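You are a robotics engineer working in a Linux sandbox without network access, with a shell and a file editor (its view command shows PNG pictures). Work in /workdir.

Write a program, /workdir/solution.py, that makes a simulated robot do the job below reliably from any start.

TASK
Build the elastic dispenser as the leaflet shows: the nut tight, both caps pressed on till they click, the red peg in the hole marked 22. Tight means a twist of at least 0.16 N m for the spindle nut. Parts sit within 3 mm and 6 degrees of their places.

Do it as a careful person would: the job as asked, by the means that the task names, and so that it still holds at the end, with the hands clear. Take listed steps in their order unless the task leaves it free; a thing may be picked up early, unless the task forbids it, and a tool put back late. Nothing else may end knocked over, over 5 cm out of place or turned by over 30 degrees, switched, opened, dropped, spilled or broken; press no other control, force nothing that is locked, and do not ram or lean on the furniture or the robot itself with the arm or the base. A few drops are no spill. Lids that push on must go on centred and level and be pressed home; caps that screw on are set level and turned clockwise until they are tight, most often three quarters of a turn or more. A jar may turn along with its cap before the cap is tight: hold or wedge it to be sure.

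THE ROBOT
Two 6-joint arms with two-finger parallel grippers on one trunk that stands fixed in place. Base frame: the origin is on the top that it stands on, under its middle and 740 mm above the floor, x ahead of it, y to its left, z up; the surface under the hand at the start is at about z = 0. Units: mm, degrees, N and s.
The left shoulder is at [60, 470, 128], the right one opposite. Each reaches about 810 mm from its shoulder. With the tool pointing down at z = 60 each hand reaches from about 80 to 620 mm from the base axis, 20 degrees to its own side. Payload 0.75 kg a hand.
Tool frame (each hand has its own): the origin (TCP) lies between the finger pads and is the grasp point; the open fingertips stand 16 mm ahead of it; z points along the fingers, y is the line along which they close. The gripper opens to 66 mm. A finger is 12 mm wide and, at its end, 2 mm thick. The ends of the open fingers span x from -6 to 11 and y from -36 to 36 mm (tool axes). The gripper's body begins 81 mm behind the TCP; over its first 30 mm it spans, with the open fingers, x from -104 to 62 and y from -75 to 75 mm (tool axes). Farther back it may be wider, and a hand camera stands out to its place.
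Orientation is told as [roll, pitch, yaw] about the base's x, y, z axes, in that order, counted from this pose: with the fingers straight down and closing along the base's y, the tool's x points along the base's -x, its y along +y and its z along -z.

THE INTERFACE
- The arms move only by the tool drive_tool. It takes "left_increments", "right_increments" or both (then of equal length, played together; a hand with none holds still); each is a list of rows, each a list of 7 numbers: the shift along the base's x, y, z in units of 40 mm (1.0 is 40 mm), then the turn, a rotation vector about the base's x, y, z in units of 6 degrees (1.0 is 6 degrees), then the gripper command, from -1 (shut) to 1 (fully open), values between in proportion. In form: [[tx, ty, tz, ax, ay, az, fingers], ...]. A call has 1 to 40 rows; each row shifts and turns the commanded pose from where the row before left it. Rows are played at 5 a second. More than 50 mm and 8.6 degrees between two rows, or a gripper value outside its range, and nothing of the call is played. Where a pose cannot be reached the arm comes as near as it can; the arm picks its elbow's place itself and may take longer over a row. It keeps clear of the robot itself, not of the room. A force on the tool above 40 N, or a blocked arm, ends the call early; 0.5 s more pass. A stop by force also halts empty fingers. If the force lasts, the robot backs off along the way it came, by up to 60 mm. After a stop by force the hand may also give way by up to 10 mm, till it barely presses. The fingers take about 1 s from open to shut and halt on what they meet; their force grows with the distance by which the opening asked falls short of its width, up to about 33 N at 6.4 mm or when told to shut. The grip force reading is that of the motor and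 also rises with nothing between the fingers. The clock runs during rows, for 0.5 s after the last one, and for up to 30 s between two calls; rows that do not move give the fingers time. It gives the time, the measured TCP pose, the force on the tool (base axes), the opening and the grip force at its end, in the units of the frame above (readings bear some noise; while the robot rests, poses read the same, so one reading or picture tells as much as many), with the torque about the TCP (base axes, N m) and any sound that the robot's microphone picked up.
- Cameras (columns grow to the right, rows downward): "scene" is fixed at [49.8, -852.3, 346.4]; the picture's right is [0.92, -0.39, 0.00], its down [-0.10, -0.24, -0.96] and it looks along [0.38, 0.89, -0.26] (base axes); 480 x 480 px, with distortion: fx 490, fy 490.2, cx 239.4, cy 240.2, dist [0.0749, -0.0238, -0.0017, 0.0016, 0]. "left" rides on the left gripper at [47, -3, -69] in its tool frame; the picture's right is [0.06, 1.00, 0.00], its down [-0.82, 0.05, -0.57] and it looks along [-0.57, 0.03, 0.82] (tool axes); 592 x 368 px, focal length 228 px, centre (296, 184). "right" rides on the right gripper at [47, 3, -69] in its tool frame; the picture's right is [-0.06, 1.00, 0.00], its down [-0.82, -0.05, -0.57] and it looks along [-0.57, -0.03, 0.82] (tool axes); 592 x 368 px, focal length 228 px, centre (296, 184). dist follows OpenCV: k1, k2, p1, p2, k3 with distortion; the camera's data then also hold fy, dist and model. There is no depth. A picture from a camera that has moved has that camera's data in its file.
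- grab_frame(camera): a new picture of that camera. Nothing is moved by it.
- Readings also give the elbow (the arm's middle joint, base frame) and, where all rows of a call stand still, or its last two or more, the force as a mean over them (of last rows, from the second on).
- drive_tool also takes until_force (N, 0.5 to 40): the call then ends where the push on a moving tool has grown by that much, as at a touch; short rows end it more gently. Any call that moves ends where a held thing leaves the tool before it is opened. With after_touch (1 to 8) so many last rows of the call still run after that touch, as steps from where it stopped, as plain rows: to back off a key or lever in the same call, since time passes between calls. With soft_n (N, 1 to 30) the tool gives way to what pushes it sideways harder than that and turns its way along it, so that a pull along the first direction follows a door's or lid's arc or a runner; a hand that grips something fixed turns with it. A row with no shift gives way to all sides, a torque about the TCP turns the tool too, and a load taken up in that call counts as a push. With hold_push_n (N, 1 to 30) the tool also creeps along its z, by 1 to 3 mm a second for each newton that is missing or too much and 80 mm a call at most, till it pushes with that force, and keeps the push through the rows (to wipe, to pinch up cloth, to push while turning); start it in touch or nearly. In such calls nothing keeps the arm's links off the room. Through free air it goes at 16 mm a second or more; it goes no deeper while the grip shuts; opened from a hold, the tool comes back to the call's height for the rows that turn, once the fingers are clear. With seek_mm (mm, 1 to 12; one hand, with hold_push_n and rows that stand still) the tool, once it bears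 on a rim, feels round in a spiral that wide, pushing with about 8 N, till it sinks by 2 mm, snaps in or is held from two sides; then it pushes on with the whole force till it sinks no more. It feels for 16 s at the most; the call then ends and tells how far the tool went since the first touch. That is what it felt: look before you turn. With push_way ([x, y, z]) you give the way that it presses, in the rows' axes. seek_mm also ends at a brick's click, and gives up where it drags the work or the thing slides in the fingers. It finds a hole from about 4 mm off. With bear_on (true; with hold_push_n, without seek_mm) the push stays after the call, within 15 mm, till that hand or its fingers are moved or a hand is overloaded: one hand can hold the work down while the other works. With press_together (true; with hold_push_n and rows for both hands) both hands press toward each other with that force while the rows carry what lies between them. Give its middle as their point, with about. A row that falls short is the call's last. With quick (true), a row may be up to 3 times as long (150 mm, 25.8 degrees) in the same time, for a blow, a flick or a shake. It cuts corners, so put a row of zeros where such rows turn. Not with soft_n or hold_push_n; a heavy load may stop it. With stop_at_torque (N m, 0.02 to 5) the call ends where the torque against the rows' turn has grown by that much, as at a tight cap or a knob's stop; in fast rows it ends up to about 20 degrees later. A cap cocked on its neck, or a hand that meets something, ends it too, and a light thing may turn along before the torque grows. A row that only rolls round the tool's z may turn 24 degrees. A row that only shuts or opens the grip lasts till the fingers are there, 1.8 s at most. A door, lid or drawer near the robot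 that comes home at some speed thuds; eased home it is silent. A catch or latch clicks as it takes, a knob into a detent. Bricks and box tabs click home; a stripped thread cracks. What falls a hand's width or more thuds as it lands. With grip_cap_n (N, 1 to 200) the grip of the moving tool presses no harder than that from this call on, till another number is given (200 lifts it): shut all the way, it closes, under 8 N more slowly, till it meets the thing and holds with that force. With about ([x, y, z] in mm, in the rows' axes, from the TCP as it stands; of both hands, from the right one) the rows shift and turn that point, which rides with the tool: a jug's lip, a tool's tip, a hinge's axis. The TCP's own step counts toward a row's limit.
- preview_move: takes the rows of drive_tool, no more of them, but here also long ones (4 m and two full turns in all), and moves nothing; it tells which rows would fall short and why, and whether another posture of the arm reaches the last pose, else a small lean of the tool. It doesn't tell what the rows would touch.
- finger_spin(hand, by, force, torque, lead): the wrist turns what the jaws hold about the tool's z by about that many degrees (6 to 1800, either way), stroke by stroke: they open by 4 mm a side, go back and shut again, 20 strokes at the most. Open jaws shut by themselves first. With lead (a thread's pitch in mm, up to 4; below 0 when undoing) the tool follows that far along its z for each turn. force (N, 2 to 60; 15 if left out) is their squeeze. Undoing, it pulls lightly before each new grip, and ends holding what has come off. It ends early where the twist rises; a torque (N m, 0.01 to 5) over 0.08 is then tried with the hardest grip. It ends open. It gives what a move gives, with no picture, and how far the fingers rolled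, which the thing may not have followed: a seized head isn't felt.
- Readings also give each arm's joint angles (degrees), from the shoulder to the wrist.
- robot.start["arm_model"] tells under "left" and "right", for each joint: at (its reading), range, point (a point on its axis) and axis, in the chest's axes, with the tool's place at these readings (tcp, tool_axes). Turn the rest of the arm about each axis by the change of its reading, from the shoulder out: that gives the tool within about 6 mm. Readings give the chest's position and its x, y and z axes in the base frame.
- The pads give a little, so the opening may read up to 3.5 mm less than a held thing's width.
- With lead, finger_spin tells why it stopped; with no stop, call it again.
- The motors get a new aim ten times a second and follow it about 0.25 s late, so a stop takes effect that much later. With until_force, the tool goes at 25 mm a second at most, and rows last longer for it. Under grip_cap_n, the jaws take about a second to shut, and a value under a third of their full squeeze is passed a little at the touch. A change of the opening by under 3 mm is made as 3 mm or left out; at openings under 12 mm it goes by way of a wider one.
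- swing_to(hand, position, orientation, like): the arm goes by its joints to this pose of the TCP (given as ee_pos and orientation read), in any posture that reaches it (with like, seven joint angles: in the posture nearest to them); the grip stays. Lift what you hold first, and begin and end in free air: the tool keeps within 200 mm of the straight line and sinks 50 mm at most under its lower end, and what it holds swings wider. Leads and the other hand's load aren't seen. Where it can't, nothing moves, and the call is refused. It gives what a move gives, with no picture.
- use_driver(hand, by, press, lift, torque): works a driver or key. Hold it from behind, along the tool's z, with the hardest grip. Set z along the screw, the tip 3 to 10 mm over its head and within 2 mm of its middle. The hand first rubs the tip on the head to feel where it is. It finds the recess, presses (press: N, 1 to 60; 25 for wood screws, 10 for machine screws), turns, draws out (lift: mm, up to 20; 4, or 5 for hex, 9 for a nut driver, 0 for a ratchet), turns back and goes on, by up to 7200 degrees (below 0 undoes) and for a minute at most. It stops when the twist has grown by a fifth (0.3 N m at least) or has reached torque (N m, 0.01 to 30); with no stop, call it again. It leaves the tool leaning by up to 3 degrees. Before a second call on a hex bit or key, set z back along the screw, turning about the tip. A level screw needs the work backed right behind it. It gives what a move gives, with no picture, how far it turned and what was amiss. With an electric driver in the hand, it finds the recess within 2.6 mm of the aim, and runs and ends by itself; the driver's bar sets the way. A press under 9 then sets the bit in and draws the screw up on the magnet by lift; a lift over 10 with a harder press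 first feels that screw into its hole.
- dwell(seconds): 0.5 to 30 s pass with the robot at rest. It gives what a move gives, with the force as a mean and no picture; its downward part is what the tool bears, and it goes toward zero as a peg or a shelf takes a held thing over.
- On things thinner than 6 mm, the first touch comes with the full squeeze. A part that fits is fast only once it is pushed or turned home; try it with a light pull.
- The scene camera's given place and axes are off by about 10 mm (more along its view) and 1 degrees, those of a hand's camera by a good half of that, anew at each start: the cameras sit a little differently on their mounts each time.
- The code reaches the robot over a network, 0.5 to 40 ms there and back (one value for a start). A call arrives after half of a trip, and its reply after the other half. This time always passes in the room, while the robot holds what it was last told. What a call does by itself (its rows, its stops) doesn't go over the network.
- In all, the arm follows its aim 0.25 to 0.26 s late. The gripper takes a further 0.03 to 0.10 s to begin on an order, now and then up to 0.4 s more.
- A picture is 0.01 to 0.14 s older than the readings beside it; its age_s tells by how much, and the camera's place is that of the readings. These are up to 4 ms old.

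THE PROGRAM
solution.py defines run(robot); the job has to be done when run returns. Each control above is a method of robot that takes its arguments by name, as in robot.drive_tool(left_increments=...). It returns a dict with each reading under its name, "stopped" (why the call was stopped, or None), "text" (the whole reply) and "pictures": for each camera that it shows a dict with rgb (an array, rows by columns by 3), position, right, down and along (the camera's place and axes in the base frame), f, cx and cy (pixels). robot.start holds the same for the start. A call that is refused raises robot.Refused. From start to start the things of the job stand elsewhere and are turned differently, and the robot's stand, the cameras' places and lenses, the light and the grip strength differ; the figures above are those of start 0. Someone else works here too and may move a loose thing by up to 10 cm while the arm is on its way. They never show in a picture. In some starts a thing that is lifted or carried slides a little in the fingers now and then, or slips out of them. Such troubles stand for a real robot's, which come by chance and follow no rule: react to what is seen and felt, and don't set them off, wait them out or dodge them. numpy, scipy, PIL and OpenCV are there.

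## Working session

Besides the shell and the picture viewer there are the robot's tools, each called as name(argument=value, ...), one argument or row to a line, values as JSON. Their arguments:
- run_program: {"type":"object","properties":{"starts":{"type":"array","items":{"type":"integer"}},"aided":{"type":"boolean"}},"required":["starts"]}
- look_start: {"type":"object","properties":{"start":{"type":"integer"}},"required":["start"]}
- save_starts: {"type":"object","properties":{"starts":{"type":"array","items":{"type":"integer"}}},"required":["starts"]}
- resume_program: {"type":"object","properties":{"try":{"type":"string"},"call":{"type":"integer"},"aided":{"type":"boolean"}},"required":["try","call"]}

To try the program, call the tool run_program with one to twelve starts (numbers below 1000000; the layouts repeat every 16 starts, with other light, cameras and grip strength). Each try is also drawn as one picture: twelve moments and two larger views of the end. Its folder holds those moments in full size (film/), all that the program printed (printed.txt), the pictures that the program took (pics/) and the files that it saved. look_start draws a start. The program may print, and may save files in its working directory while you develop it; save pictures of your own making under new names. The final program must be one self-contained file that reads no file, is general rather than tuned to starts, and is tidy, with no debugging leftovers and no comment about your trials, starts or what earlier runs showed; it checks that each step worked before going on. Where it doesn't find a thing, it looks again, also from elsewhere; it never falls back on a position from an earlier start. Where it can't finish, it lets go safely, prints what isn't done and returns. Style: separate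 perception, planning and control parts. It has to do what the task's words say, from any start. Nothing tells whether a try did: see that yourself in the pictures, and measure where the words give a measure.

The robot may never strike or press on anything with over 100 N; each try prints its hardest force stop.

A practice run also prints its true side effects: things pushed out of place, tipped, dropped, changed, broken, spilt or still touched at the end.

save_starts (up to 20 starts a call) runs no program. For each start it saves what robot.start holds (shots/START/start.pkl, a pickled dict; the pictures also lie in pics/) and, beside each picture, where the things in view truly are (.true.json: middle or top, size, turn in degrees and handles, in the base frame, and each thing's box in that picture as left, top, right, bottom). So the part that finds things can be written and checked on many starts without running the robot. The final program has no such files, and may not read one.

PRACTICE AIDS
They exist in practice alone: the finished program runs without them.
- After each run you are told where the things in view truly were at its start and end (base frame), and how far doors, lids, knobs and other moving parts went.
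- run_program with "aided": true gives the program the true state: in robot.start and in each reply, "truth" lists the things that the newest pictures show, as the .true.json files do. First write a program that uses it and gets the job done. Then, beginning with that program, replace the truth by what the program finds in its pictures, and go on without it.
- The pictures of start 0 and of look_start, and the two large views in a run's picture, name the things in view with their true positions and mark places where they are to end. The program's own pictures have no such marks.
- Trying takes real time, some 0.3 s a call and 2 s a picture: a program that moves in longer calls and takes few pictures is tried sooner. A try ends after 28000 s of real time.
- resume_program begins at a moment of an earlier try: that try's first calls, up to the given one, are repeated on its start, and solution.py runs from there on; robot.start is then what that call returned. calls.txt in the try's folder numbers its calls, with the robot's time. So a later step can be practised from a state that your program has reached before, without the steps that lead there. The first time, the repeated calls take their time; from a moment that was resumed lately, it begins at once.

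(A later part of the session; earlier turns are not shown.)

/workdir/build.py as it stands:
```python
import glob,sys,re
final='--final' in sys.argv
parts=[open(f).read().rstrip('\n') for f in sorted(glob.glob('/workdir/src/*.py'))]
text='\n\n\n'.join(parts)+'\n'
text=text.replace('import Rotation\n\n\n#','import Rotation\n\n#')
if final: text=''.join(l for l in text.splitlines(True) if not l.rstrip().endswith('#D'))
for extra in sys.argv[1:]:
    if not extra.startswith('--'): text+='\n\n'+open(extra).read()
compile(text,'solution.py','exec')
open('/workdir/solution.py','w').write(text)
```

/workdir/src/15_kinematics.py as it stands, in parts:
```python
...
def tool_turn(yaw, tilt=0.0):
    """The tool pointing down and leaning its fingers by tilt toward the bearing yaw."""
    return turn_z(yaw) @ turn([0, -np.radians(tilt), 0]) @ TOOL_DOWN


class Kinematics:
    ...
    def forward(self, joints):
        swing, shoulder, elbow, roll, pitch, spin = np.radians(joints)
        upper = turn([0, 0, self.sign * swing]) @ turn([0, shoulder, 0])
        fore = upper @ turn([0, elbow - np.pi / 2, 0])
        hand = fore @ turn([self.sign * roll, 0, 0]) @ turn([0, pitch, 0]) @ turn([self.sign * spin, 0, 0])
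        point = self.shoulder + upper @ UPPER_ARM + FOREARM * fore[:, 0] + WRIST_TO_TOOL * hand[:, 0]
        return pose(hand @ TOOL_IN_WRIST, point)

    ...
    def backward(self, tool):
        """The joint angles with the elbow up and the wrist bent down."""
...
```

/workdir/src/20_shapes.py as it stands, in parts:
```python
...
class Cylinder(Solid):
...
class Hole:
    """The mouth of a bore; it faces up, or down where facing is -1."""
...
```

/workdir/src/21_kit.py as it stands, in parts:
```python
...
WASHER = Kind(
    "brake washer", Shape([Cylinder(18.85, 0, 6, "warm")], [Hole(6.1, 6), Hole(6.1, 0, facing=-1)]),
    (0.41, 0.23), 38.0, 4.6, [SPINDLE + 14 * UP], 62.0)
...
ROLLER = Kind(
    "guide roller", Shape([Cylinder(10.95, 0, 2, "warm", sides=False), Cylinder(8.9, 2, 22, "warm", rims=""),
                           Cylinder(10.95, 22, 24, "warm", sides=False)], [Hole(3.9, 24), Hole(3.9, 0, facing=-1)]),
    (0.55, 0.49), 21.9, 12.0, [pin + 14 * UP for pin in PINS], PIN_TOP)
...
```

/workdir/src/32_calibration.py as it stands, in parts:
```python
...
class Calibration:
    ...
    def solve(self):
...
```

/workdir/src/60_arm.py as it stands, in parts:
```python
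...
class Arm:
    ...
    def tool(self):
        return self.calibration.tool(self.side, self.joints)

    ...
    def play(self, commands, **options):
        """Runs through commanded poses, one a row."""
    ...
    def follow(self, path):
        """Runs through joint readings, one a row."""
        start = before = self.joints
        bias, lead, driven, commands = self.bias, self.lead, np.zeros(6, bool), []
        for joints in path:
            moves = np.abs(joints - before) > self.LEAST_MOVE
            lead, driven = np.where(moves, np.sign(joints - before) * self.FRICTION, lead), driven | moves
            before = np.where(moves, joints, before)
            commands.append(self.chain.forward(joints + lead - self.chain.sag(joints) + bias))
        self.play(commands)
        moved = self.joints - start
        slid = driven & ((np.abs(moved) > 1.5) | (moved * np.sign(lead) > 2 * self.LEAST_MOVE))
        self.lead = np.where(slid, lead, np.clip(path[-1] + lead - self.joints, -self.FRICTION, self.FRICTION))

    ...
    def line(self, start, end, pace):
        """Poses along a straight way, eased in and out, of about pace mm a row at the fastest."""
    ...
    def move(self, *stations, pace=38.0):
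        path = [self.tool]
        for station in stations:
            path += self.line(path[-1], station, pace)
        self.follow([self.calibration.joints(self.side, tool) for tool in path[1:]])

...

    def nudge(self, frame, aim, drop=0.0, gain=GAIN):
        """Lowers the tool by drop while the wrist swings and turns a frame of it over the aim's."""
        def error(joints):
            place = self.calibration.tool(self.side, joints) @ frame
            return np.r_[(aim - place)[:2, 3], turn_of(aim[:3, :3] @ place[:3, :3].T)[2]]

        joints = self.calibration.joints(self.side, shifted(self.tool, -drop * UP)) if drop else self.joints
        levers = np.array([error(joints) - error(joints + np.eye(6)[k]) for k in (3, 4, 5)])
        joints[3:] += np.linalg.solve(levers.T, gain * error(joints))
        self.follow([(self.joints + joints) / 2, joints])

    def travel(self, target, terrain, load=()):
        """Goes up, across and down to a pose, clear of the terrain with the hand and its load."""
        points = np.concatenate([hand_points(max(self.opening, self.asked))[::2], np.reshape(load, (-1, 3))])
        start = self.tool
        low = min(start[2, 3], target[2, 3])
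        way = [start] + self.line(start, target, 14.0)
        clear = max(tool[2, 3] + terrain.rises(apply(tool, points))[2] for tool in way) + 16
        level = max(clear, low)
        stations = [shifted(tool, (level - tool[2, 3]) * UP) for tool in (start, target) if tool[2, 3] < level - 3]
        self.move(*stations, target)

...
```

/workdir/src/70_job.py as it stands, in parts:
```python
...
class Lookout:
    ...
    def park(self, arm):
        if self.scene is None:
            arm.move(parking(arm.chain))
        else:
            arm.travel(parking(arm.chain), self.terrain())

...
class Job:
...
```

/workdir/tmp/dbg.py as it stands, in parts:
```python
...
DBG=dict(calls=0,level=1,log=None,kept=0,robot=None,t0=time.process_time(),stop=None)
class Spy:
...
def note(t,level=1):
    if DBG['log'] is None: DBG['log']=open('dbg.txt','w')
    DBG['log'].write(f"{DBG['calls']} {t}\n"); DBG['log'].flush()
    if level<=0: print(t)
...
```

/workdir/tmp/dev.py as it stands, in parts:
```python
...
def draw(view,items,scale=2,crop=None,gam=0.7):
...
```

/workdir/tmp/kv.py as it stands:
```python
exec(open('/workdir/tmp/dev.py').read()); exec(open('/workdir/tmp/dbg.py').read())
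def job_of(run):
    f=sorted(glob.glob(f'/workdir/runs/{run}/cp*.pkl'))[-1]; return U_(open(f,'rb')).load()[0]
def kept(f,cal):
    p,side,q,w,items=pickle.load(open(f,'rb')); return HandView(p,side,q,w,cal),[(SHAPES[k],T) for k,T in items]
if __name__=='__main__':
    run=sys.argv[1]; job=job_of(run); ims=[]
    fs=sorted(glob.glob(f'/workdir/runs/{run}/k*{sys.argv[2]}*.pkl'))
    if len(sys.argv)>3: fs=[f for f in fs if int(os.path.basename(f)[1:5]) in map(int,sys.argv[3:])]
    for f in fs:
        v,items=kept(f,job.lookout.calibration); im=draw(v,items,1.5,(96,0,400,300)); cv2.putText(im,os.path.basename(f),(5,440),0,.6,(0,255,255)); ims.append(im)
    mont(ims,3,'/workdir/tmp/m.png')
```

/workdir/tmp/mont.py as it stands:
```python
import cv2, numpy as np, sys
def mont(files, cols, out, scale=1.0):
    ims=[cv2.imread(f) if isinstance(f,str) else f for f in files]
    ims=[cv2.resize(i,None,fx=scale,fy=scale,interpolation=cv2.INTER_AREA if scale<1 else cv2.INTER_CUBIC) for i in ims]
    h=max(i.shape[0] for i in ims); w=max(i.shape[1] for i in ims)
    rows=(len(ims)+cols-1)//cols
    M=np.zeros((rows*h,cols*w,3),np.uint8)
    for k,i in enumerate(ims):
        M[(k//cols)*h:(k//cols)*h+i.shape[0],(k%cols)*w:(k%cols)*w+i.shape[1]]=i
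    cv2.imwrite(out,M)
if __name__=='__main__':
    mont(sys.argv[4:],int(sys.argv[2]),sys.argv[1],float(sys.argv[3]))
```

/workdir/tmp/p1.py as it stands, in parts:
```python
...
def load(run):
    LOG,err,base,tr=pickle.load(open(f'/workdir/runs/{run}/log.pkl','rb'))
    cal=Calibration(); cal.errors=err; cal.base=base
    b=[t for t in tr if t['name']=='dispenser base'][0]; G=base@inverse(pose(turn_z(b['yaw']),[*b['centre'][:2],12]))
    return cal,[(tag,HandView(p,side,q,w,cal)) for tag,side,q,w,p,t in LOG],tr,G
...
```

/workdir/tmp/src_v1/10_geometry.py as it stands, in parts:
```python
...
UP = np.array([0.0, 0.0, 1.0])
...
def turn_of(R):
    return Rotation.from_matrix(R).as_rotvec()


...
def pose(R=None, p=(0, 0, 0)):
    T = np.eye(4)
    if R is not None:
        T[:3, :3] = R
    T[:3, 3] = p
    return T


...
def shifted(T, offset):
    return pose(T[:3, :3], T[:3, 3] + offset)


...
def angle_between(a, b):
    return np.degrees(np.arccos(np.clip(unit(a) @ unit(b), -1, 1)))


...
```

View /workdir/tmp/m.png

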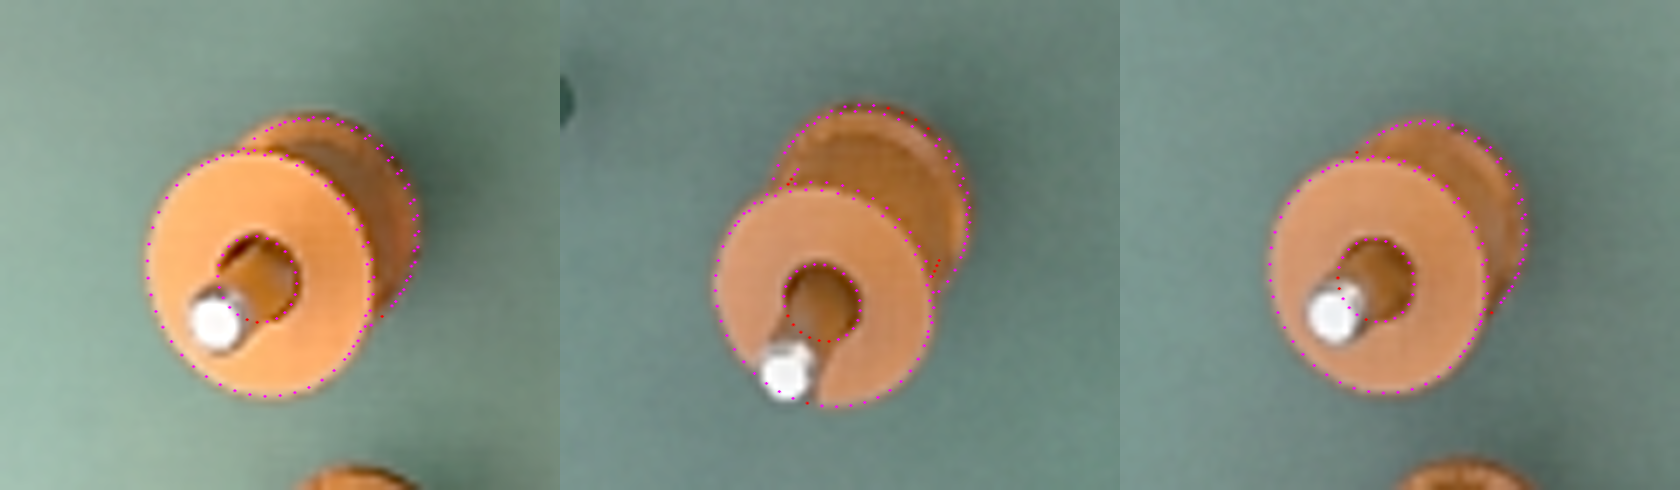

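```bash
cd /workdir && export OMP_NUM_THREADS=1 OPENBLAS_NUM_THREADS=1 && grep -v "lower\|  q6\|  push" runs/023_start0/dbg.txt | cut -c1-130 | awk '$1>=235 && $1<=320' | tail -16; awk '$1>=555 && $1<=572 || $1>=622 && $1<=645 || $1>=660 && $1<=691' runs/023_start22/dbg.txt | cut -c1-80 | grep -v "==" | paste - - ; grep -B6 "TROUBLE the pin cap is not where" runs/023_start22/dbg.txt | cut -c1-200; ls runs/023_*/*miss*; python - <<'E'
__name__='x'
exec(open('/workdir/tmp/kv.py').read())
ims=[]
for f in sorted(glob.glob('runs/023_*/*miss*')):
    job=job_of(f.split('/')[1]); v,items=kept(f,job.lookout.calibration); ims.append(draw(v,items,1.2))
mont(ims,2,'tmp/m.png')
E
```

```text
289   base near s0.91 n68 d[-0.   1.9  0.4]
289 hover [-0.5 -2.3 14.9] lean 0.9 yaw -0.0
289 == hover spindle nut  clock 545.9 cpu 110
296 entered 1.6 [ 1.3  1.1 12.5] F[-0. -1. -1.]
299   in fingers s0.96 n102 turn[-0.5  4.8  0.8] shift[ 0.9  0.2 -0.7]
299   base near s0.93 n69 d[-0.2  1.6  0.5]
299 hover [-1.3 -3.2 19.9] lean 5.2 yaw 0.0
302   in fingers s0.92 n97 turn[-0.2  0.1  0.4] shift[-0.   0.1  0.1]
302   base near s0.91 n53 d[0.  1.7 0.5]
302 hover [-0.7  0.3 23.4] lean 0.3 yaw 0.0
302 == hover spindle nut  clock 557.8 cpu 111
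310 entered -0.2 [0.9 2.1 9.3] F[3. 3. 4.]
313 down -0.7 [1.1 2.4 7.3] F[0. 0. 5.]
320 base s0.86 n665 moved [-0.   0.2  0. ] 0.1
320 seat nut[369 114  90]t0m1.01 [0.3 0.  8.5]
320 == fasten spindle nut  clock 583.2 cpu 113
558   in fingers s0.89 n76 turn[ 0.1 -0.5 -0.1] shift[0.2 0.1 0.6]	558   base near s0.91 n298 d[0.2 1.4 0.2]
558 hover [-0.3 -1.5 54.9] lean 1.0 yaw 0.0	559   lower [-0.2 -1.3 16. ] F[ 1. -0.  0.]
560   lower [ 0.3 -0.2 12.4] F[0. 1. 1.]	561   lower [-0.6  1.4 10.2] F[-0.  2.  1.]
562   lower [-1.   0.6  7.1] F[-0. -1.  7.]	563   lower [-0.6  1.9  6.4] F[ 1.  2. 10.]
564   lower [-0.6  3.5  5.2] F[3. 4. 8.]	565   lower [-0.2  1.2  3. ] F[ 0. -0.  4.]
566   lower [ 0.2  0.4 -0.4] F[ 2.  2. 10.]	566 entered -0.4 [ 0.2  0.4 34.6] F[ 2.  2. 10.]
567   lower [ 0.1  0.2 33.2] F[ 0. -1. 11.]	568   lower [ 0.6 -0.2 28.3] F[ 0. -2. 12.]
569   lower [ 0.6 -0.9 17. ] F[2. 1. 6.]	570   lower [ 0.9 -1.2  8.7] F[1. 3. 5.]
571   lower [ 0.5 -1.1  1.5] F[0. 4. 4.]	572   lower [ 0.7 -1.1 -1.2] F[1. 4. 4.]
572 down -1.2 [ 0.7 -1.1 -0.5] F[1. 4. 4.]	622   lower [ 0.5  0.8 -1.5] F[ 1. -0.  1.]
622 at grasp [ 0.4  0.6 -1.5]	623 width 20.0 force 20.9
627   in fingers s0.95 n84 turn[ 0.4 -0.2 -0.2] shift[-0.3 -0.2  0.9]	627   base near s0.92 n303 d[0.3 0.3 0.1]
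627 hover [-0.3  1.8 42.8] lean 0.5 yaw -0.0	628   lower [-0.2  0.9  7.3] F[ 2. -3.  1.]
629   lower [0.2 0.1 4.8] F[ 2. -3.  1.]	630   lower [-0.4  0.2  0.8] F[ 3. -3. -0.]
631   lower [-0.2 -0.3  1. ] F[-0. -1.  1.]	632   lower [-0.2 -0.4 -0.5] F[ 1. -2.  3.]
632 entered -0.5 [-0.2 -0.4 34.5] F[ 1. -2.  3.]	633   lower [ 0.4 -1.4 33. ] F[ 1. -2.  7.]
634   lower [ 0.4 -1.8 28.8] F[ 0. -1.  1.]	635   lower [ 0.6 -2.1 27.1] F[-1.  1. 11.]
636   lower [ 0.8 -2.9 26.1] F[-1.  2. 11.]	637   lower [ 1.  -3.3 25.7] F[-2.  5. 15.]
638 down 25.7 [ 1.  -3.3 26.4] F[-0.  2.  2.]	644 base s0.80 n634 moved [0.3 0.2 0. ] -0.1
644 seat roller[386 -35  38]t0m0.89 [-0.5 -0.5  0.4]	662   in fingers s0.89 n68 turn[ 0.1 -0.7 -0. ] shift[-1.   0.  -1.2]
662   base near s0.87 n329 d[-0.5  0.3  0.2]	662 hover [-0.3 -0.6 53.4] lean 0.7 yaw 0.0
663   lower [ 0.1  0.  16.8] F[1. 0. 1.]	664   lower [ 0.1  0.8 14. ] F[1. 1. 1.]
665   lower [0.1 0.1 9.3] F[-1.  0.  1.]	666   lower [0.3 0.1 7.4] F[-0.  1.  6.]
667   lower [ 0.1 -0.1  7.2] F[-1. -1. 10.]	668   lower [-0.  -0.3  6.3] F[-2. -2. 14.]
669   lower [0.4 0.5 5.8] F[-2. -2. 15.]	670 entered 5.8 [ 0.2  0.5 40.6] F[-2. -1.  1.]
673   in fingers s0.95 n76 turn[-0.2  4.7  0.1] shift[ 1.1  0.  -0.3]	673   base near s0.89 n301 d[-0.6  0.6  0.6]
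673 hover [-0.1 -0.  55. ] lean 4.4 yaw -0.0	676   in fingers s0.95 n76 turn[-0.1 -0.   0.1] shift[ 0.1  0.  -0.1]
676   base near s0.80 n303 d[-0.6  0.2  0.2]	676 hover [-0.6 -0.4 52.8] lean 0.5 yaw 0.0
677   lower [-0.4  0.7 16.2] F[ 1. -0.  1.]	678   lower [-0.5  0.4 12.6] F[0. 1. 1.]
679   lower [ 0.3 -1.2  8.2] F[ 1. -1.  2.]	680   lower [-0.  -0.5  6.7] F[ 0. -2.  6.]
681   lower [ 0.1 -0.5  6.7] F[-1. -5. 11.]	682   lower [ 0.2 -0.7  6.6] F[-4. -7. 12.]
683   lower [1.  0.6 5.5] F[-3. -6. 14.]	684   lower [2.1 1.5 3.9] F[-1. -6. 14.]
685   lower [2.2 1.4 3.4] F[-1. -4. 16.]	686   lower [ 1.5  0.6 -0.5] F[-1. -3. 16.]
686 entered -0.5 [ 1.1  1.4 34.5] F[-1. -3. 16.]	687   lower [ 1.1  1.4 33.3] F[-5. -7. 20.]
688   lower [ 1.8  1.9 30.4] F[-4. -7. 22.]	689   lower [1.3 1.7 7.1] F[4. 4. 2.]
690   lower [1.5 1.7 2. ] F[6. 5. 3.]	691   lower [ 1.3  1.3 -0.9] F[5. 4. 2.]
691 down -0.9 [ 1.3  1.3 -0.2] F[5. 4. 2.]	
728 base s0.85 n656 moved [-0.4 -0.1  0. ] 0.1
728 seat plate[375 -36  53]t1m0.99 [ 0.5 -0.5 -0.1]
728 == pin cap  clock 1082.6 cpu 144
732 inspect cap[ 311 -198   23]t0m0.99
732 plan right final True tilt 8 cost 2.5
735 above cap[ 311 -198   23]t0m0.00 moved [0. 0. 0.] arm [ 0.   0.4 26.4]
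735 TROUBLE the pin cap is not where it was
runs/023_start0/k0240_miss.pkl
runs/023_start22/k0735_miss.pkl
```

View /workdir/tmp/m.png

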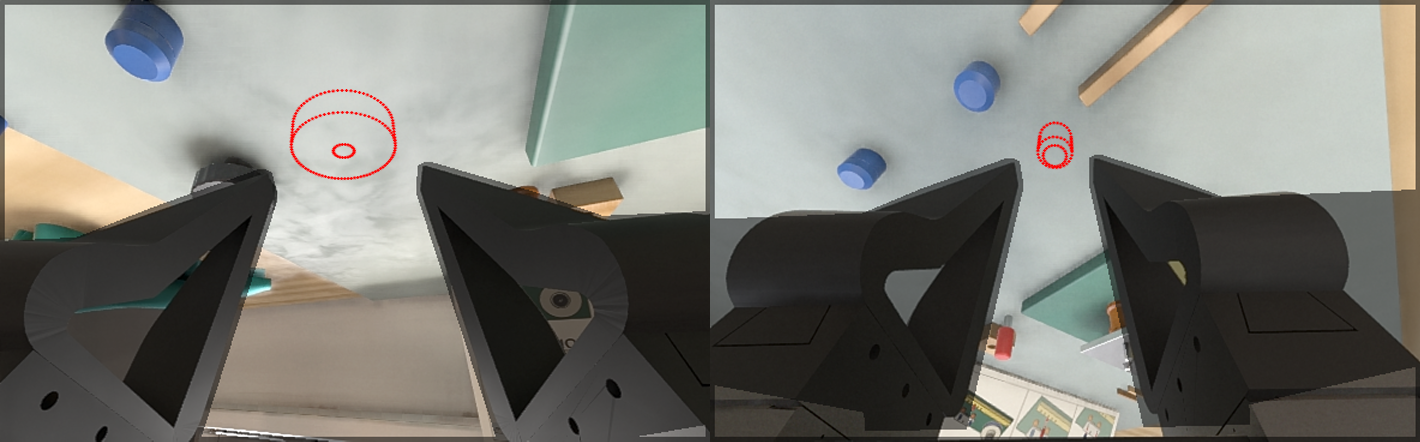

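```bash
cd /workdir && python - <<'E'
def sub(f,a,b,n=1):
    s=open(f).read(); assert s.count(a)>=1,(f,a); open(f,'w').write(s.replace(a,b,n))
f='src/21_kit.py'
sub(f,'''Cylinder(10.95, 22, 24, "warm", sides=False)], [Hole(3.9, 24), Hole(3.9, 0, facing=-1)]),''','''Cylinder(10.95, 22, 24, "warm", rims="t", sides=False)],
                          [Hole(4.15, 24), Hole(4.15, 0, facing=-1)]),''')
sub(f,'Cylinder(10.95, 0, 2, "warm", sides=False)','Cylinder(10.95, 0, 2, "warm", sides=False)')
sub(f,'Cylinder(18.85, 0, 6','Cylinder(18.75, 0, 6')
f='src/60_arm.py'
sub(f,'bias, lead, driven, commands = self.bias, self.lead, np.zeros(6, bool), []','bias, lead, driven, commands = self.bias, np.zeros(6), np.zeros(6, bool), []')
s=open(f).read(); a=s.index('    def nudge(self'); b=s.index('    def travel(self')
s=s[:a]+'''    def nudge(self, frame, aim, drop=0.0, gain=GAIN, fine=False):
        """Lowers a frame of the tool by drop while the wrist swings and turns it over the aim's.

        A fine step is made by the shoulder alone, which moves the tool nearly straight down.
        """
        def error(joints):
            place = self.calibration.tool(self.side, joints) @ frame
            return np.r_[(aim - place)[:2, 3], turn_of(aim[:3, :3] @ place[:3, :3].T)[2], (aim - place)[2, 3]]

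        joints, used = self.joints, [3, 4, 5, 1][:3 + (drop > 0)]
        wanted = error(joints) * (1 - gain, 1 - gain, 1 - gain, 1) + (0, 0, 0, drop)
        if drop and not fine:
            joints = self.calibration.joints(self.side, shifted(self.tool, -drop * UP))
        levers = np.array([error(joints) - error(joints + np.eye(6)[k]) for k in used])
        joints[used] += np.linalg.solve(levers.T[:len(used)], (error(joints) - wanted)[:len(used)])
        self.follow([(self.joints + joints) / 2, joints])

'''+s[b:]
open(f,'w').write(s)
E
cat > tmp/id2.py <<'E'
def run(robot):
    DBG['robot']=robot=Spy(robot); DBG['job']=job=Job(robot); lo=job.lookout; L=[]
    lo.park(lo.arms['left']); a=lo.arms['right']; fr=pose(p=(2,0,22))
    for yaw,tilt,p in((0,0,(360,-60,150)),(60,16,(380,-20,150)),(90,32,(370,60,150)),(-40,0,(230,-200,150))):
      for mode in (0,1):
        T=pose(tool_turn(yaw,tilt),p); a.move(shifted(T,40*UP)); a.move(shifted(T,25*UP),pace=6); aim=T@fr; out=[]
        def st(drop,fine):
            q=a.joints; z=(a.tool@fr)[2,3]; a.nudge(fr,aim,drop,.8,fine); e=(a.tool@fr-aim)[:3,3]; out.append(f"{np.hypot(*e[:2]):.1f}/{z-(a.tool@fr)[2,3]:.1f}"); L.append((mode,drop,fine,e,q,a.joints))
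        for k in range(3): st(3.5,False)
        for k in range(3): st(0,False)
        for k in range(5): st(2,bool(mode))
        note(f"{mode} "+' '.join(out)+f" lean {angle_between(a.tool[:3,2],T[:3,2]):.1f}",0)
E
python build.py tmp/dbg.py tmp/id2.py
```

```text
(no output)
```

run_program(
  starts=[0,22],
  aided=true,
)

```text
start 0: the program ran to its end; ended at 115 s after 105 calls; force stops 0; side effects: none; picture: runs/024_start0/film.png
truly, at the start (base frame, mm): dispenser base middle [354.0, 21.0, 49.0], turned -90.0 degrees; brake washer middle [494.0, 156.0, 23.0], turned -90.0 degrees; reel turntable middle [203.0, 261.0, 33.0], turned 77.0 degrees; elastic roll middle [498.0, 324.0, 29.0], turned -114.0 degrees; reel cover middle [456.0, -335.0, 22.0], turned 14.0 degrees; guide roller middle [486.0, -175.0, 24.0], turned -4.0 degrees; guide roller middle [426.0, 208.0, 24.0], turned -87.0 degrees; guide roller middle [478.0, -132.0, 24.0], turned -94.0 degrees; bridge plate middle [255.0, -233.0, 27.0], turned -90.0 degrees; length peg middle [529.0, 70.0, 30.0], turned -141.0 degrees; spindle nut middle [378.0, -206.0, 20.0], turned -179.0 degrees; pin cap middle [312.0, -338.0, 21.0], turned 111.0 degrees; pin cap middle [320.0, -242.0, 21.0], turned -32.0 degrees; dispenser kit board middle [479.0, 21.0, 14.0], turned -90.0 degrees; red scrunchie middle [360.0, 464.0, 14.0], its own corners [[337.0, 480.0, 14.0], [340.0, 444.0, 13.0], [384.0, 446.0, 13.0], [383.0, 480.0, 14.0]], 71% lying open; dispenser leaflet middle [662.0, 20.0, 145.0], turned -90.0 degrees
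truly, at the end (base frame, mm): dispenser base middle [354.0, 21.0, 49.0], turned -90.0 degrees; brake washer middle [494.0, 156.0, 23.0], turned -90.0 degrees; reel turntable middle [203.0, 261.0, 33.0], turned 77.0 degrees; elastic roll middle [498.0, 324.0, 29.0], turned -114.0 degrees; reel cover middle [456.0, -335.0, 22.0], turned 14.0 degrees; guide roller middle [486.0, -175.0, 24.0], turned -4.0 degrees; guide roller middle [426.0, 208.0, 24.0], turned -87.0 degrees; guide roller middle [478.0, -132.0, 24.0], turned -94.0 degrees; bridge plate middle [255.0, -233.0, 27.0], turned -90.0 degrees; length peg middle [529.0, 70.0, 30.0], turned -141.0 degrees; spindle nut middle [378.0, -206.0, 20.0], turned -179.0 degrees; pin cap middle [312.0, -338.0, 21.0], turned 111.0 degrees; pin cap middle [320.0, -242.0, 21.0], turned -32.0 degrees; teal scrunchie middle [235.0, -408.0, 14.0], its own corners [[222.0, -383.0, 15.0], [211.0, -425.0, 13.0], [255.0, -428.0, 13.0], [248.0, -382.0, 14.0]], 71% lying open; small dish middle [235.0, -450.0, 5.0], turned -90.0 degrees; red scrunchie middle [360.0, 464.0, 14.0], its own corners [[337.0, 480.0, 14.0], [340.0, 444.0, 13.0], [384.0, 446.0, 13.0], [383.0, 480.0, 14.0]], 71% lying open
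0 0.6/1.2 0.8/4.5 1.6/4.8 1.8/0.1 0.8/0.2 0.4/0.6 1.9/4.5 1.4/1.6 0.3/0.2 0.2/3.5 0.4/1.0 lean 0.4
1 0.4/3.1 0.7/2.2 0.3/7.0 0.1/-1.4 0.2/-0.3 0.1/-0.2 0.5/0.7 0.1/1.5 0.1/0.2 2.0/0.0 1.1/3.8 lean 1.8
0 0.3/3.9 0.6/2.7 0.4/3.4 1.0/-0.5 0.8/-0.5 0.9/-1.0 1.5/-0.2 0.9/5.0 1.3/0.2 0.4/1.2 0.3/1.1 lean 0.3
1 0.8/2.3 0.1/2.2 0.5/3.6 0.3/0.1 0.3/0.0 0.3/0.0 0.5/1.7 1.2/4.0 0.5/1.5 1.3/4.2 1.1/3.3 lean 1.0
0 1.0/3.8 0.3/3.7 0.9/2.4 1.0/0.1 1.1/0.2 0.3/-0.6 1.0/4.1 0.5/1.0 0.5/-0.1 0.6/1.0 0.7/-0.5 lean 0.2
1 0.8/3.7 0.3/1.7 0.8/6.0 0.9/-2.5 1.1/-0.8 1.3/-0.4 0.5/-1.0 1.1/-2.7 1.1/-0.9 0.8/-0.3 2.1/-0.2 lean 0.3
0 1.1/4.8 0.8/2.5 0.8/3.8 0.8/0.1 1.2/-0.3 0.5/-0.1 0.6/1.5 0.3/1.8 0.4/2.4 0.5/1.9 0.6/1.9 lean 0.1
1 0.7/4.5 0.5/2.8 1.0/2.6 0.4/1.0 0.7/0.0 0.4/-0.0 0.8/2.5 0.5/2.7 0.5/0.9 0.5/1.7 0.5/1.7 lean 1.7

start 22: the program ran to its end; ended at 116 s after 105 calls; force stops 0; side effects: none; picture: runs/024_start22/film.png
truly, at the start (base frame, mm): dispenser base middle [355.0, 30.0, 49.0], turned -91.0 degrees; brake washer middle [498.0, 162.0, 23.0], turned -91.0 degrees; reel turntable middle [285.0, 287.0, 33.0], turned -91.0 degrees; elastic roll middle [487.0, 366.0, 29.0], turned -170.0 degrees; reel cover middle [421.0, -341.0, 20.0], turned 80.0 degrees; guide roller middle [511.0, 48.0, 24.0], turned -127.0 degrees; guide roller middle [525.0, -119.0, 24.0], turned 17.0 degrees; guide roller middle [490.0, -48.0, 24.0], turned 45.0 degrees; bridge plate middle [252.0, -223.0, 27.0], turned -91.0 degrees; length peg middle [459.0, -103.0, 30.0], turned 153.0 degrees; spindle nut middle [358.0, -168.0, 20.0], turned 56.0 degrees; pin cap middle [312.0, -239.0, 21.0], turned -79.0 degrees; pin cap middle [307.0, -201.0, 21.0], turned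 164.0 degrees; dispenser kit board middle [480.0, 28.0, 14.0], turned -91.0 degrees; dispenser leaflet middle [664.0, 23.0, 145.0], turned -91.0 degrees; teal scrunchie middle [235.0, -408.0, 14.0], its own corners [[222.0, -383.0, 15.0], [211.0, -425.0, 13.0], [255.0, -428.0, 13.0], [248.0, -382.0, 14.0]], 71% lying open
truly, at the end (base frame, mm): dispenser base middle [355.0, 30.0, 49.0], turned -91.0 degrees; brake washer middle [498.0, 162.0, 23.0], turned -91.0 degrees; reel turntable middle [285.0, 287.0, 33.0], turned -91.0 degrees; elastic roll middle [487.0, 366.0, 29.0], turned -170.0 degrees; reel cover middle [421.0, -341.0, 20.0], turned 80.0 degrees; guide roller middle [511.0, 48.0, 24.0], turned -127.0 degrees; guide roller middle [525.0, -119.0, 24.0], turned 17.0 degrees; guide roller middle [490.0, -48.0, 24.0], turned 45.0 degrees; bridge plate middle [252.0, -223.0, 27.0], turned -91.0 degrees; length peg middle [459.0, -103.0, 30.0], turned 153.0 degrees; spindle nut middle [358.0, -168.0, 20.0], turned 56.0 degrees; pin cap middle [312.0, -239.0, 21.0], turned -79.0 degrees; pin cap middle [307.0, -201.0, 21.0], turned 164.0 degrees; teal scrunchie middle [235.0, -408.0, 14.0], its own corners [[222.0, -383.0, 15.0], [211.0, -425.0, 13.0], [255.0, -428.0, 13.0], [248.0, -382.0, 14.0]], 71% lying open; small dish middle [235.0, -450.0, 5.0], turned -90.0 degrees; red scrunchie middle [360.0, 464.0, 14.0], its own corners [[337.0, 480.0, 14.0], [340.0, 444.0, 13.0], [384.0, 446.0, 13.0], [383.0, 480.0, 14.0]], 71% lying open
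0 0.1/3.0 0.9/2.1 0.9/8.1 0.2/-0.6 0.1/-0.1 0.1/-0.2 0.1/1.7 0.1/2.4 0.3/0.5 0.2/2.2 0.2/0.0 lean 0.2
1 0.3/5.3 0.5/3.5 1.0/3.4 0.7/0.0 0.9/0.1 0.4/-0.2 0.3/-0.0 0.3/2.5 0.5/3.3 1.0/0.6 0.5/1.4 lean 0.9
0 0.7/2.0 0.7/3.3 1.2/8.6 1.1/0.1 0.9/-0.2 2.2/-4.2 1.5/0.4 0.9/3.3 0.7/1.6 0.8/2.1 1.0/0.1 lean 0.4
1 0.3/3.2 0.2/4.6 0.4/2.0 0.9/-0.0 1.0/0.1 0.4/1.1 1.6/2.5 0.4/1.9 2.7/3.0 0.9/3.3 1.3/3.7 lean 1.1
0 1.0/4.3 0.6/2.3 0.4/2.3 0.4/0.2 0.4/0.1 0.2/1.4 1.7/6.1 0.7/2.3 0.9/-0.1 0.9/1.8 0.4/1.3 lean 0.4
1 0.2/4.9 1.2/0.4 1.3/4.9 1.5/1.5 1.5/-0.2 1.7/-0.5 1.1/2.3 0.7/0.1 1.1/3.1 0.5/-1.2 0.7/4.7 lean 1.0
0 1.3/3.9 0.1/2.2 0.4/5.3 1.0/0.1 0.4/-0.1 0.3/-0.2 1.3/1.5 0.5/1.8 0.8/2.9 0.9/2.4 0.7/1.2 lean 0.3
1 0.7/3.6 0.6/3.0 0.7/3.7 0.7/0.1 0.3/0.0 1.1/0.1 0.9/1.2 0.9/2.2 0.4/1.7 0.9/1.4 0.9/1.9 lean 2.6
```

```bash
cd /workdir && cat > tmp/id3.py <<'E'
def run(robot):
    DBG['robot']=robot=Spy(robot); DBG['job']=job=Job(robot); lo=job.lookout; L=[]
    lo.park(lo.arms['left']); a=lo.arms['right']
    T=pose(tool_turn(60,16),(380,-20,150)); a.move(shifted(T,40*UP)); a.move(T,pace=6)
    def log(t): L.append((t,a.chain.backward(a.command),a.joints,a.readings['clock']))
    for k in range(8): a.play([a.command]); log('hold')
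    for j,step,n in((4,.08,8),(3,.08,8),(0,.12,9),(1,.2,11),(2,.2,11)):
        for d in [1]*n+[-1]*n+[0]*3:
            a.play([a.chain.forward(a.chain.backward(a.command)+np.eye(6)[j]*step*d)]); log(j)
    pickle.dump(L,open('L.pkl','wb'))
E
python build.py tmp/dbg.py tmp/id3.py
```

```text
(no output)
```

run_program(
  starts=[22],
  aided=true,
)

```text
start 22: the program ran to its end; ended at 96 s after 120 calls; force stops 0; side effects: none; picture: runs/025_start22/film.png
truly, at the start (base frame, mm): dispenser base middle [355.0, 30.0, 49.0], turned -91.0 degrees; brake washer middle [498.0, 162.0, 23.0], turned -91.0 degrees; reel turntable middle [285.0, 287.0, 33.0], turned -91.0 degrees; elastic roll middle [487.0, 366.0, 29.0], turned -170.0 degrees; reel cover middle [421.0, -341.0, 20.0], turned 80.0 degrees; guide roller middle [511.0, 48.0, 24.0], turned -127.0 degrees; guide roller middle [525.0, -119.0, 24.0], turned 17.0 degrees; guide roller middle [490.0, -48.0, 24.0], turned 45.0 degrees; bridge plate middle [252.0, -223.0, 27.0], turned -91.0 degrees; length peg middle [459.0, -103.0, 30.0], turned 153.0 degrees; spindle nut middle [358.0, -168.0, 20.0], turned 56.0 degrees; pin cap middle [312.0, -239.0, 21.0], turned -79.0 degrees; pin cap middle [307.0, -201.0, 21.0], turned 164.0 degrees; dispenser kit board middle [480.0, 28.0, 14.0], turned -91.0 degrees; dispenser leaflet middle [664.0, 23.0, 145.0], turned -91.0 degrees; teal scrunchie middle [235.0, -408.0, 14.0], its own corners [[222.0, -383.0, 15.0], [211.0, -425.0, 13.0], [255.0, -428.0, 13.0], [248.0, -382.0, 14.0]], 71% lying open
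truly, at the end (base frame, mm): dispenser base middle [355.0, 30.0, 49.0], turned -91.0 degrees; brake washer middle [498.0, 162.0, 23.0], turned -91.0 degrees; reel turntable middle [285.0, 287.0, 33.0], turned -91.0 degrees; elastic roll middle [487.0, 366.0, 29.0], turned -170.0 degrees; reel cover middle [421.0, -341.0, 20.0], turned 80.0 degrees; guide roller middle [511.0, 48.0, 24.0], turned -127.0 degrees; guide roller middle [525.0, -119.0, 24.0], turned 17.0 degrees; guide roller middle [490.0, -48.0, 24.0], turned 45.0 degrees; length peg middle [459.0, -103.0, 30.0], turned 153.0 degrees; spindle nut middle [358.0, -168.0, 20.0], turned 56.0 degrees; pin cap middle [307.0, -201.0, 21.0], turned 164.0 degrees; dispenser kit board middle [480.0, 28.0, 14.0], turned -91.0 degrees; dispenser leaflet middle [664.0, 23.0, 145.0], turned -91.0 degrees; red scrunchie middle [360.0, 464.0, 14.0], its own corners [[337.0, 480.0, 14.0], [340.0, 444.0, 13.0], [384.0, 446.0, 13.0], [383.0, 480.0, 14.0]], 71% lying open; pink hair claw middle [360.0, 546.0, 19.0], turned -90.0 degrees; order tray middle [405.0, 505.0, 6.0], turned -90.0 degrees
```

```bash
cd /workdir && python - <<'E'
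import pickle,numpy as np,cv2
L=pickle.load(open('runs/025_start22/L.pkl','rb'))
C=np.array([l[1] for l in L]); Q=np.array([l[2] for l in L]); n=len(L)
im=np.full((6*170,n*13+20,3),255,np.uint8)
for j in range(6):
    c=C[:,j]-C[0,j]; q=Q[:,j]-Q[0,j]; sc=(110,55,55,170,170,170)[j]; y0=j*170+135
    for g in np.arange(-.5,2.6,.5 if sc<100 else .25): 
        if -30<g*sc<130: cv2.line(im,(0,int(y0-g*sc)),(im.shape[1],int(y0-g*sc)),(220,220,220)); cv2.putText(im,f'{g}',(0,int(y0-g*sc)),0,.35,(0,0,0))
    for v,col in((c,(255,0,0)),(q,(0,0,255))):
        P=np.c_[np.arange(n)*13+15,y0-v*sc].astype(np.int32); cv2.polylines(im,[P],False,col,1,cv2.LINE_AA); [cv2.circle(im,tuple(p),2,col,-1) for p in P]
cv2.imwrite('tmp/m.png',im)
E
```

```text
(no output)
```

View /workdir/tmp/m.png

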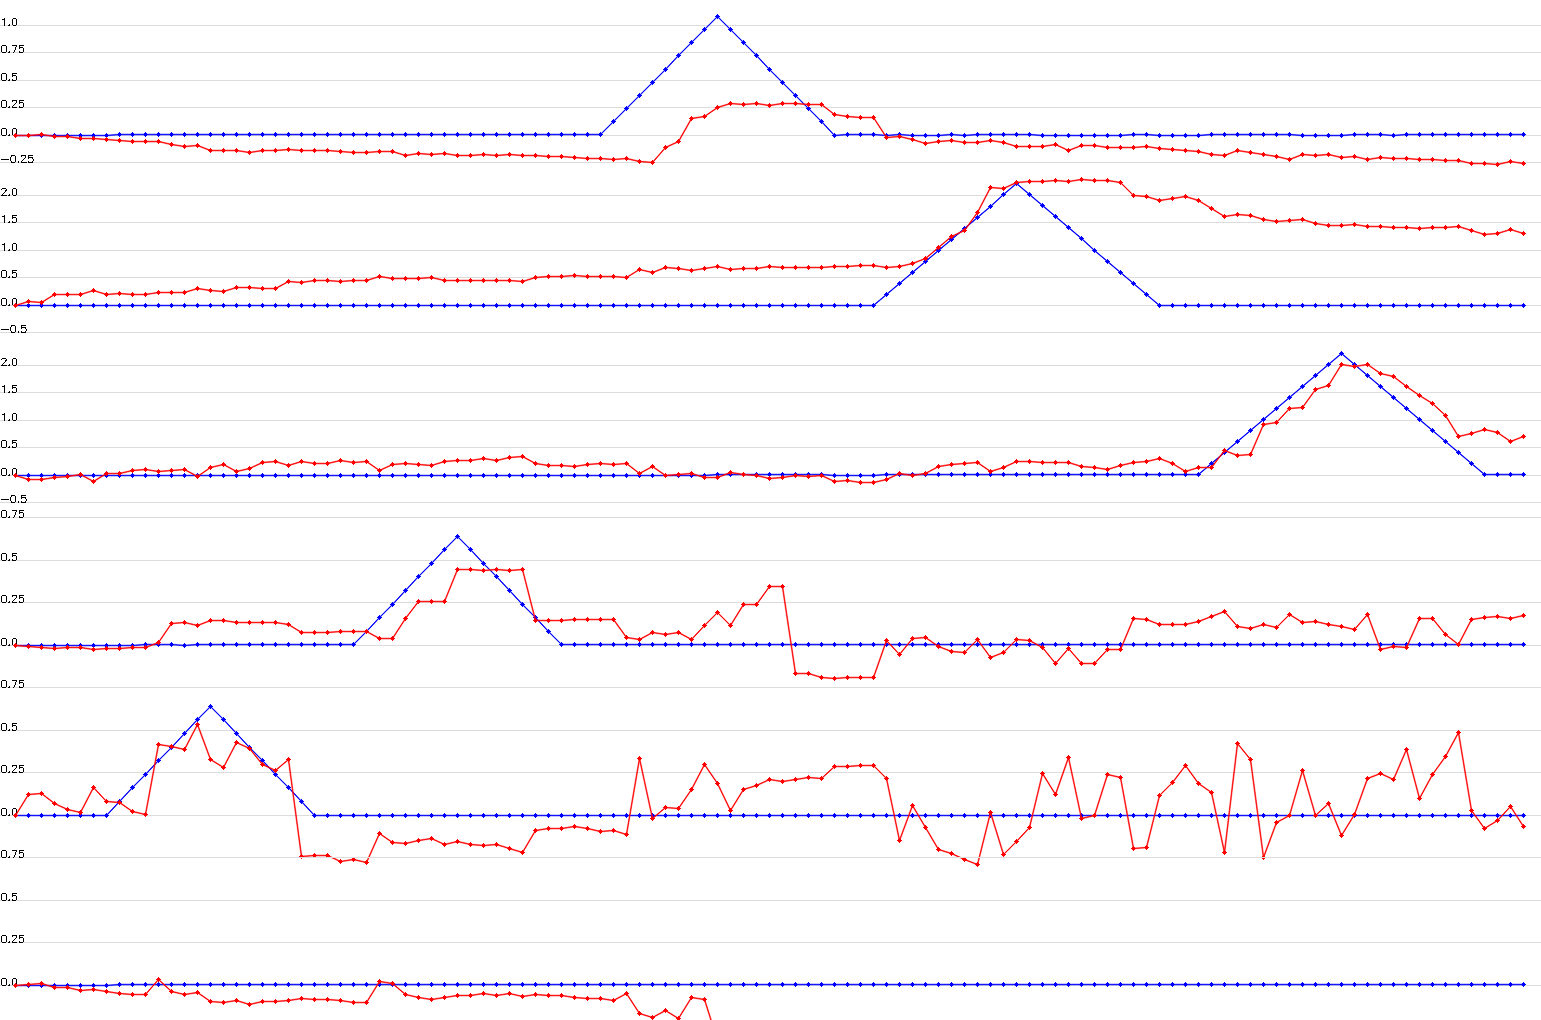

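```bash
cd /workdir && python - <<'E'
exec(open('/workdir/tmp/dev.py').read())
for n in (0,17):
    L=pickle.load(open(f'runs/022_start{n}/L.pkl','rb'))
    D=np.array([l[3]-l[7][[0,1,3,4,5,6]] for l in L if l[0]=='left']); print(D.mean(0).round(2),D.std(0).round(3))
L=pickle.load(open('runs/025_start22/L.pkl','rb')); ch=Kinematics('right')
P=np.array([ch.forward(l[2])[:3,3] for l in L]); R=[ch.forward(l[2])[:3,:3] for l in L]; t=np.array([l[3] for l in L])
print(np.diff(t).round(2)[:30])
for k in range(1,66): print(k,L[k][0],(P[k]-P[k-1]).round(1),np.degrees(turn_of(R[k]@R[k-1].T)).round(1),end=' | ' if k%3 else '\n')
E
```

```text
[-0.   -0.09  0.11 -0.   -0.01  0.05] [0.04 0.05 0.07 0.05 0.07 0.05]
[ 0.01 -0.08  0.11 -0.   -0.    0.06] [0.03 0.04 0.07 0.06 0.07 0.05]
[0.8 0.7 0.7 0.8 0.7 0.7 0.8 0.7 0.7 0.7 0.8 0.7 0.7 0.8 0.7 0.7 0.8 0.7 0.8 0.7 0.7 0.8 0.7 0.7 0.7 0.8 0.7 0.7 0.8 0.7]
1 hold [-0.  -0.1 -0.2] [-0.1  0.  -0. ] | 2 hold [-0.1  0.   0.1] [ 0. -0. -0.] | 3 hold [ 0.3 -0.  -1.4] [-0.1  0.  -0. ]
4 hold [ 0.   0.  -0.2] [ 0. -0.  0.] | 5 hold [ 0.1 -0.1 -0.1] [ 0. -0. -0.] | 6 hold [-0.   0.  -0.1] [-0.1  0.   0. ]
7 hold [-0.1 -0.3 -0.2] [ 0. -0. -0.] | 8 4 [ 0.1 -0.  -0.1] [-0.  0. -0.] | 9 4 [ 0.  -0.1 -0.2] [-0.  0.  0.]
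10 4 [ 0.   0.  -0.1] [ 0. -0.  0.] | 11 4 [-0.8 -0.9 -0.5] [-0.3  0.3 -0.1] | 12 4 [-0.1  0.  -0.1] [0.  0.1 0. ]
13 4 [ 0.1 -0.1 -0.1] [-0.  0. -0.] | 14 4 [ 0.  -0.  -0.1] [-0.1  0.   0. ] | 15 4 [ 0.3 -0.1 -0.3] [ 0.1 -0.  -0. ]
16 4 [-0.  -0.1 -0.2] [-0.  0.  0.] | 17 4 [ 0.   0.  -0.1] [-0.1  0.  -0. ] | 18 4 [ 0.1 -0.1 -0.2] [-0.  0.  0.]
19 4 [-0.2 -0.  -0.4] [-0.  0.  0.] | 20 4 [ 0.   0.  -0.2] [ 0. -0. -0.] | 21 4 [ 0.1  0.1 -0.7] [-0.1  0.  -0. ]
22 4 [1.1 1.2 0.2] [ 0.4 -0.3 -0. ] | 23 4 [ 0.1  0.1 -0.1] [ 0. -0.  0.] | 24 4 [0. 0. 0.] [0. 0. 0.]
25 4 [ 0.  -0.1 -0.1] [ 0. -0. -0.] | 26 4 [ 0.1 -0.  -0. ] [ 0. -0.  0.] | 27 3 [ 0.   0.  -0.1] [-0.  0. -0.]
28 3 [ 0.1 -0.   0. ] [-0.1  0.  -0.1] | 29 3 [-0.1 -0.2 -0.1] [-0.  0.  0.] | 30 3 [-0.1  0.  -0.1] [0.  0.1 0. ]
31 3 [-0.4  0.3  0. ] [0.  0.1 0. ] | 32 3 [ 0.1  0.  -0. ] [-0.  0. -0.] | 33 3 [-0.2 -0.1  0. ] [ 0. -0.  0.]
34 3 [-0.4  0.2 -0. ] [ 0.1  0.2 -0. ] | 35 3 [ 0.   0.  -0.1] [ 0. -0.  0.] | 36 3 [-0.1 -0.   0. ] [-0.  0. -0.]
37 3 [ 0.1  0.  -0. ] [ 0. -0.  0.] | 38 3 [-0.1 -0.  -0.1] [-0.  0. -0.] | 39 3 [ 0.1 -0.1 -0.1] [-0.  0. -0.]
40 3 [ 0.8 -0.5 -0. ] [-0.2 -0.2  0. ] | 41 3 [ 0.1  0.  -0. ] [ 0. -0.  0.] | 42 3 [0. 0. 0.] [0. 0. 0.]
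43 3 [ 0.1 -0.   0. ] [-0.  0. -0.] | 44 3 [ 0.  -0.1  0. ] [ 0. -0.  0.] | 45 3 [ 0.   0.  -0.1] [ 0. -0. -0.]
46 0 [ 0.1 -0.  -0. ] [ 0. -0.  0.] | 47 0 [ 0.2 -0.2  0. ] [-0.  -0.1 -0. ] | 48 0 [-0.2 -0.8 -0.6] [-0.3  0.2  0.1]
49 0 [0.4 0.6 0.2] [ 0.3 -0.1  0. ] | 50 0 [-0.8  1.1 -0. ] [0.  0.  0.1] | 51 0 [-0.5  0.3  0. ] [ 0.  -0.   0.1]
52 0 [-1.8  0.7  0.1] [-0.1  0.   0.1] | 53 0 [-0.5  0.1  0. ] [-0.   0.1  0. ] | 54 0 [-0.6  0.9 -0.1] [ 0.1 -0.   0.3]
55 0 [-0.   0.2 -0. ] [ 0.  -0.1  0.1] | 56 0 [-0.4 -0.1 -0.1] [-0.   0.1  0.1] | 57 0 [-0.1  0.1  0.1] [ 0. -0.  0.]
58 0 [-0.1  0.2  0. ] [0.  0.1 0. ] | 59 0 [-0.1 -0.  -0. ] [-0.  0.  0.] | 60 0 [ 1.2 -1.1 -0.2] [-0.3 -0.4 -0. ]
61 0 [ 0.1 -0.  -0. ] [-0.  0. -0.] | 62 0 [ 0.1 -0.1 -0. ] [ 0.  -0.  -0.1] | 63 0 [ 0.8 -0.4  0.3] [-0.   0.  -0.1]
64 0 [ 0.1 -0.1 -0. ] [ 0. -0.  0.] | 65 0 [0.1 0.  0. ] [ 0. -0.  0.] | 
```

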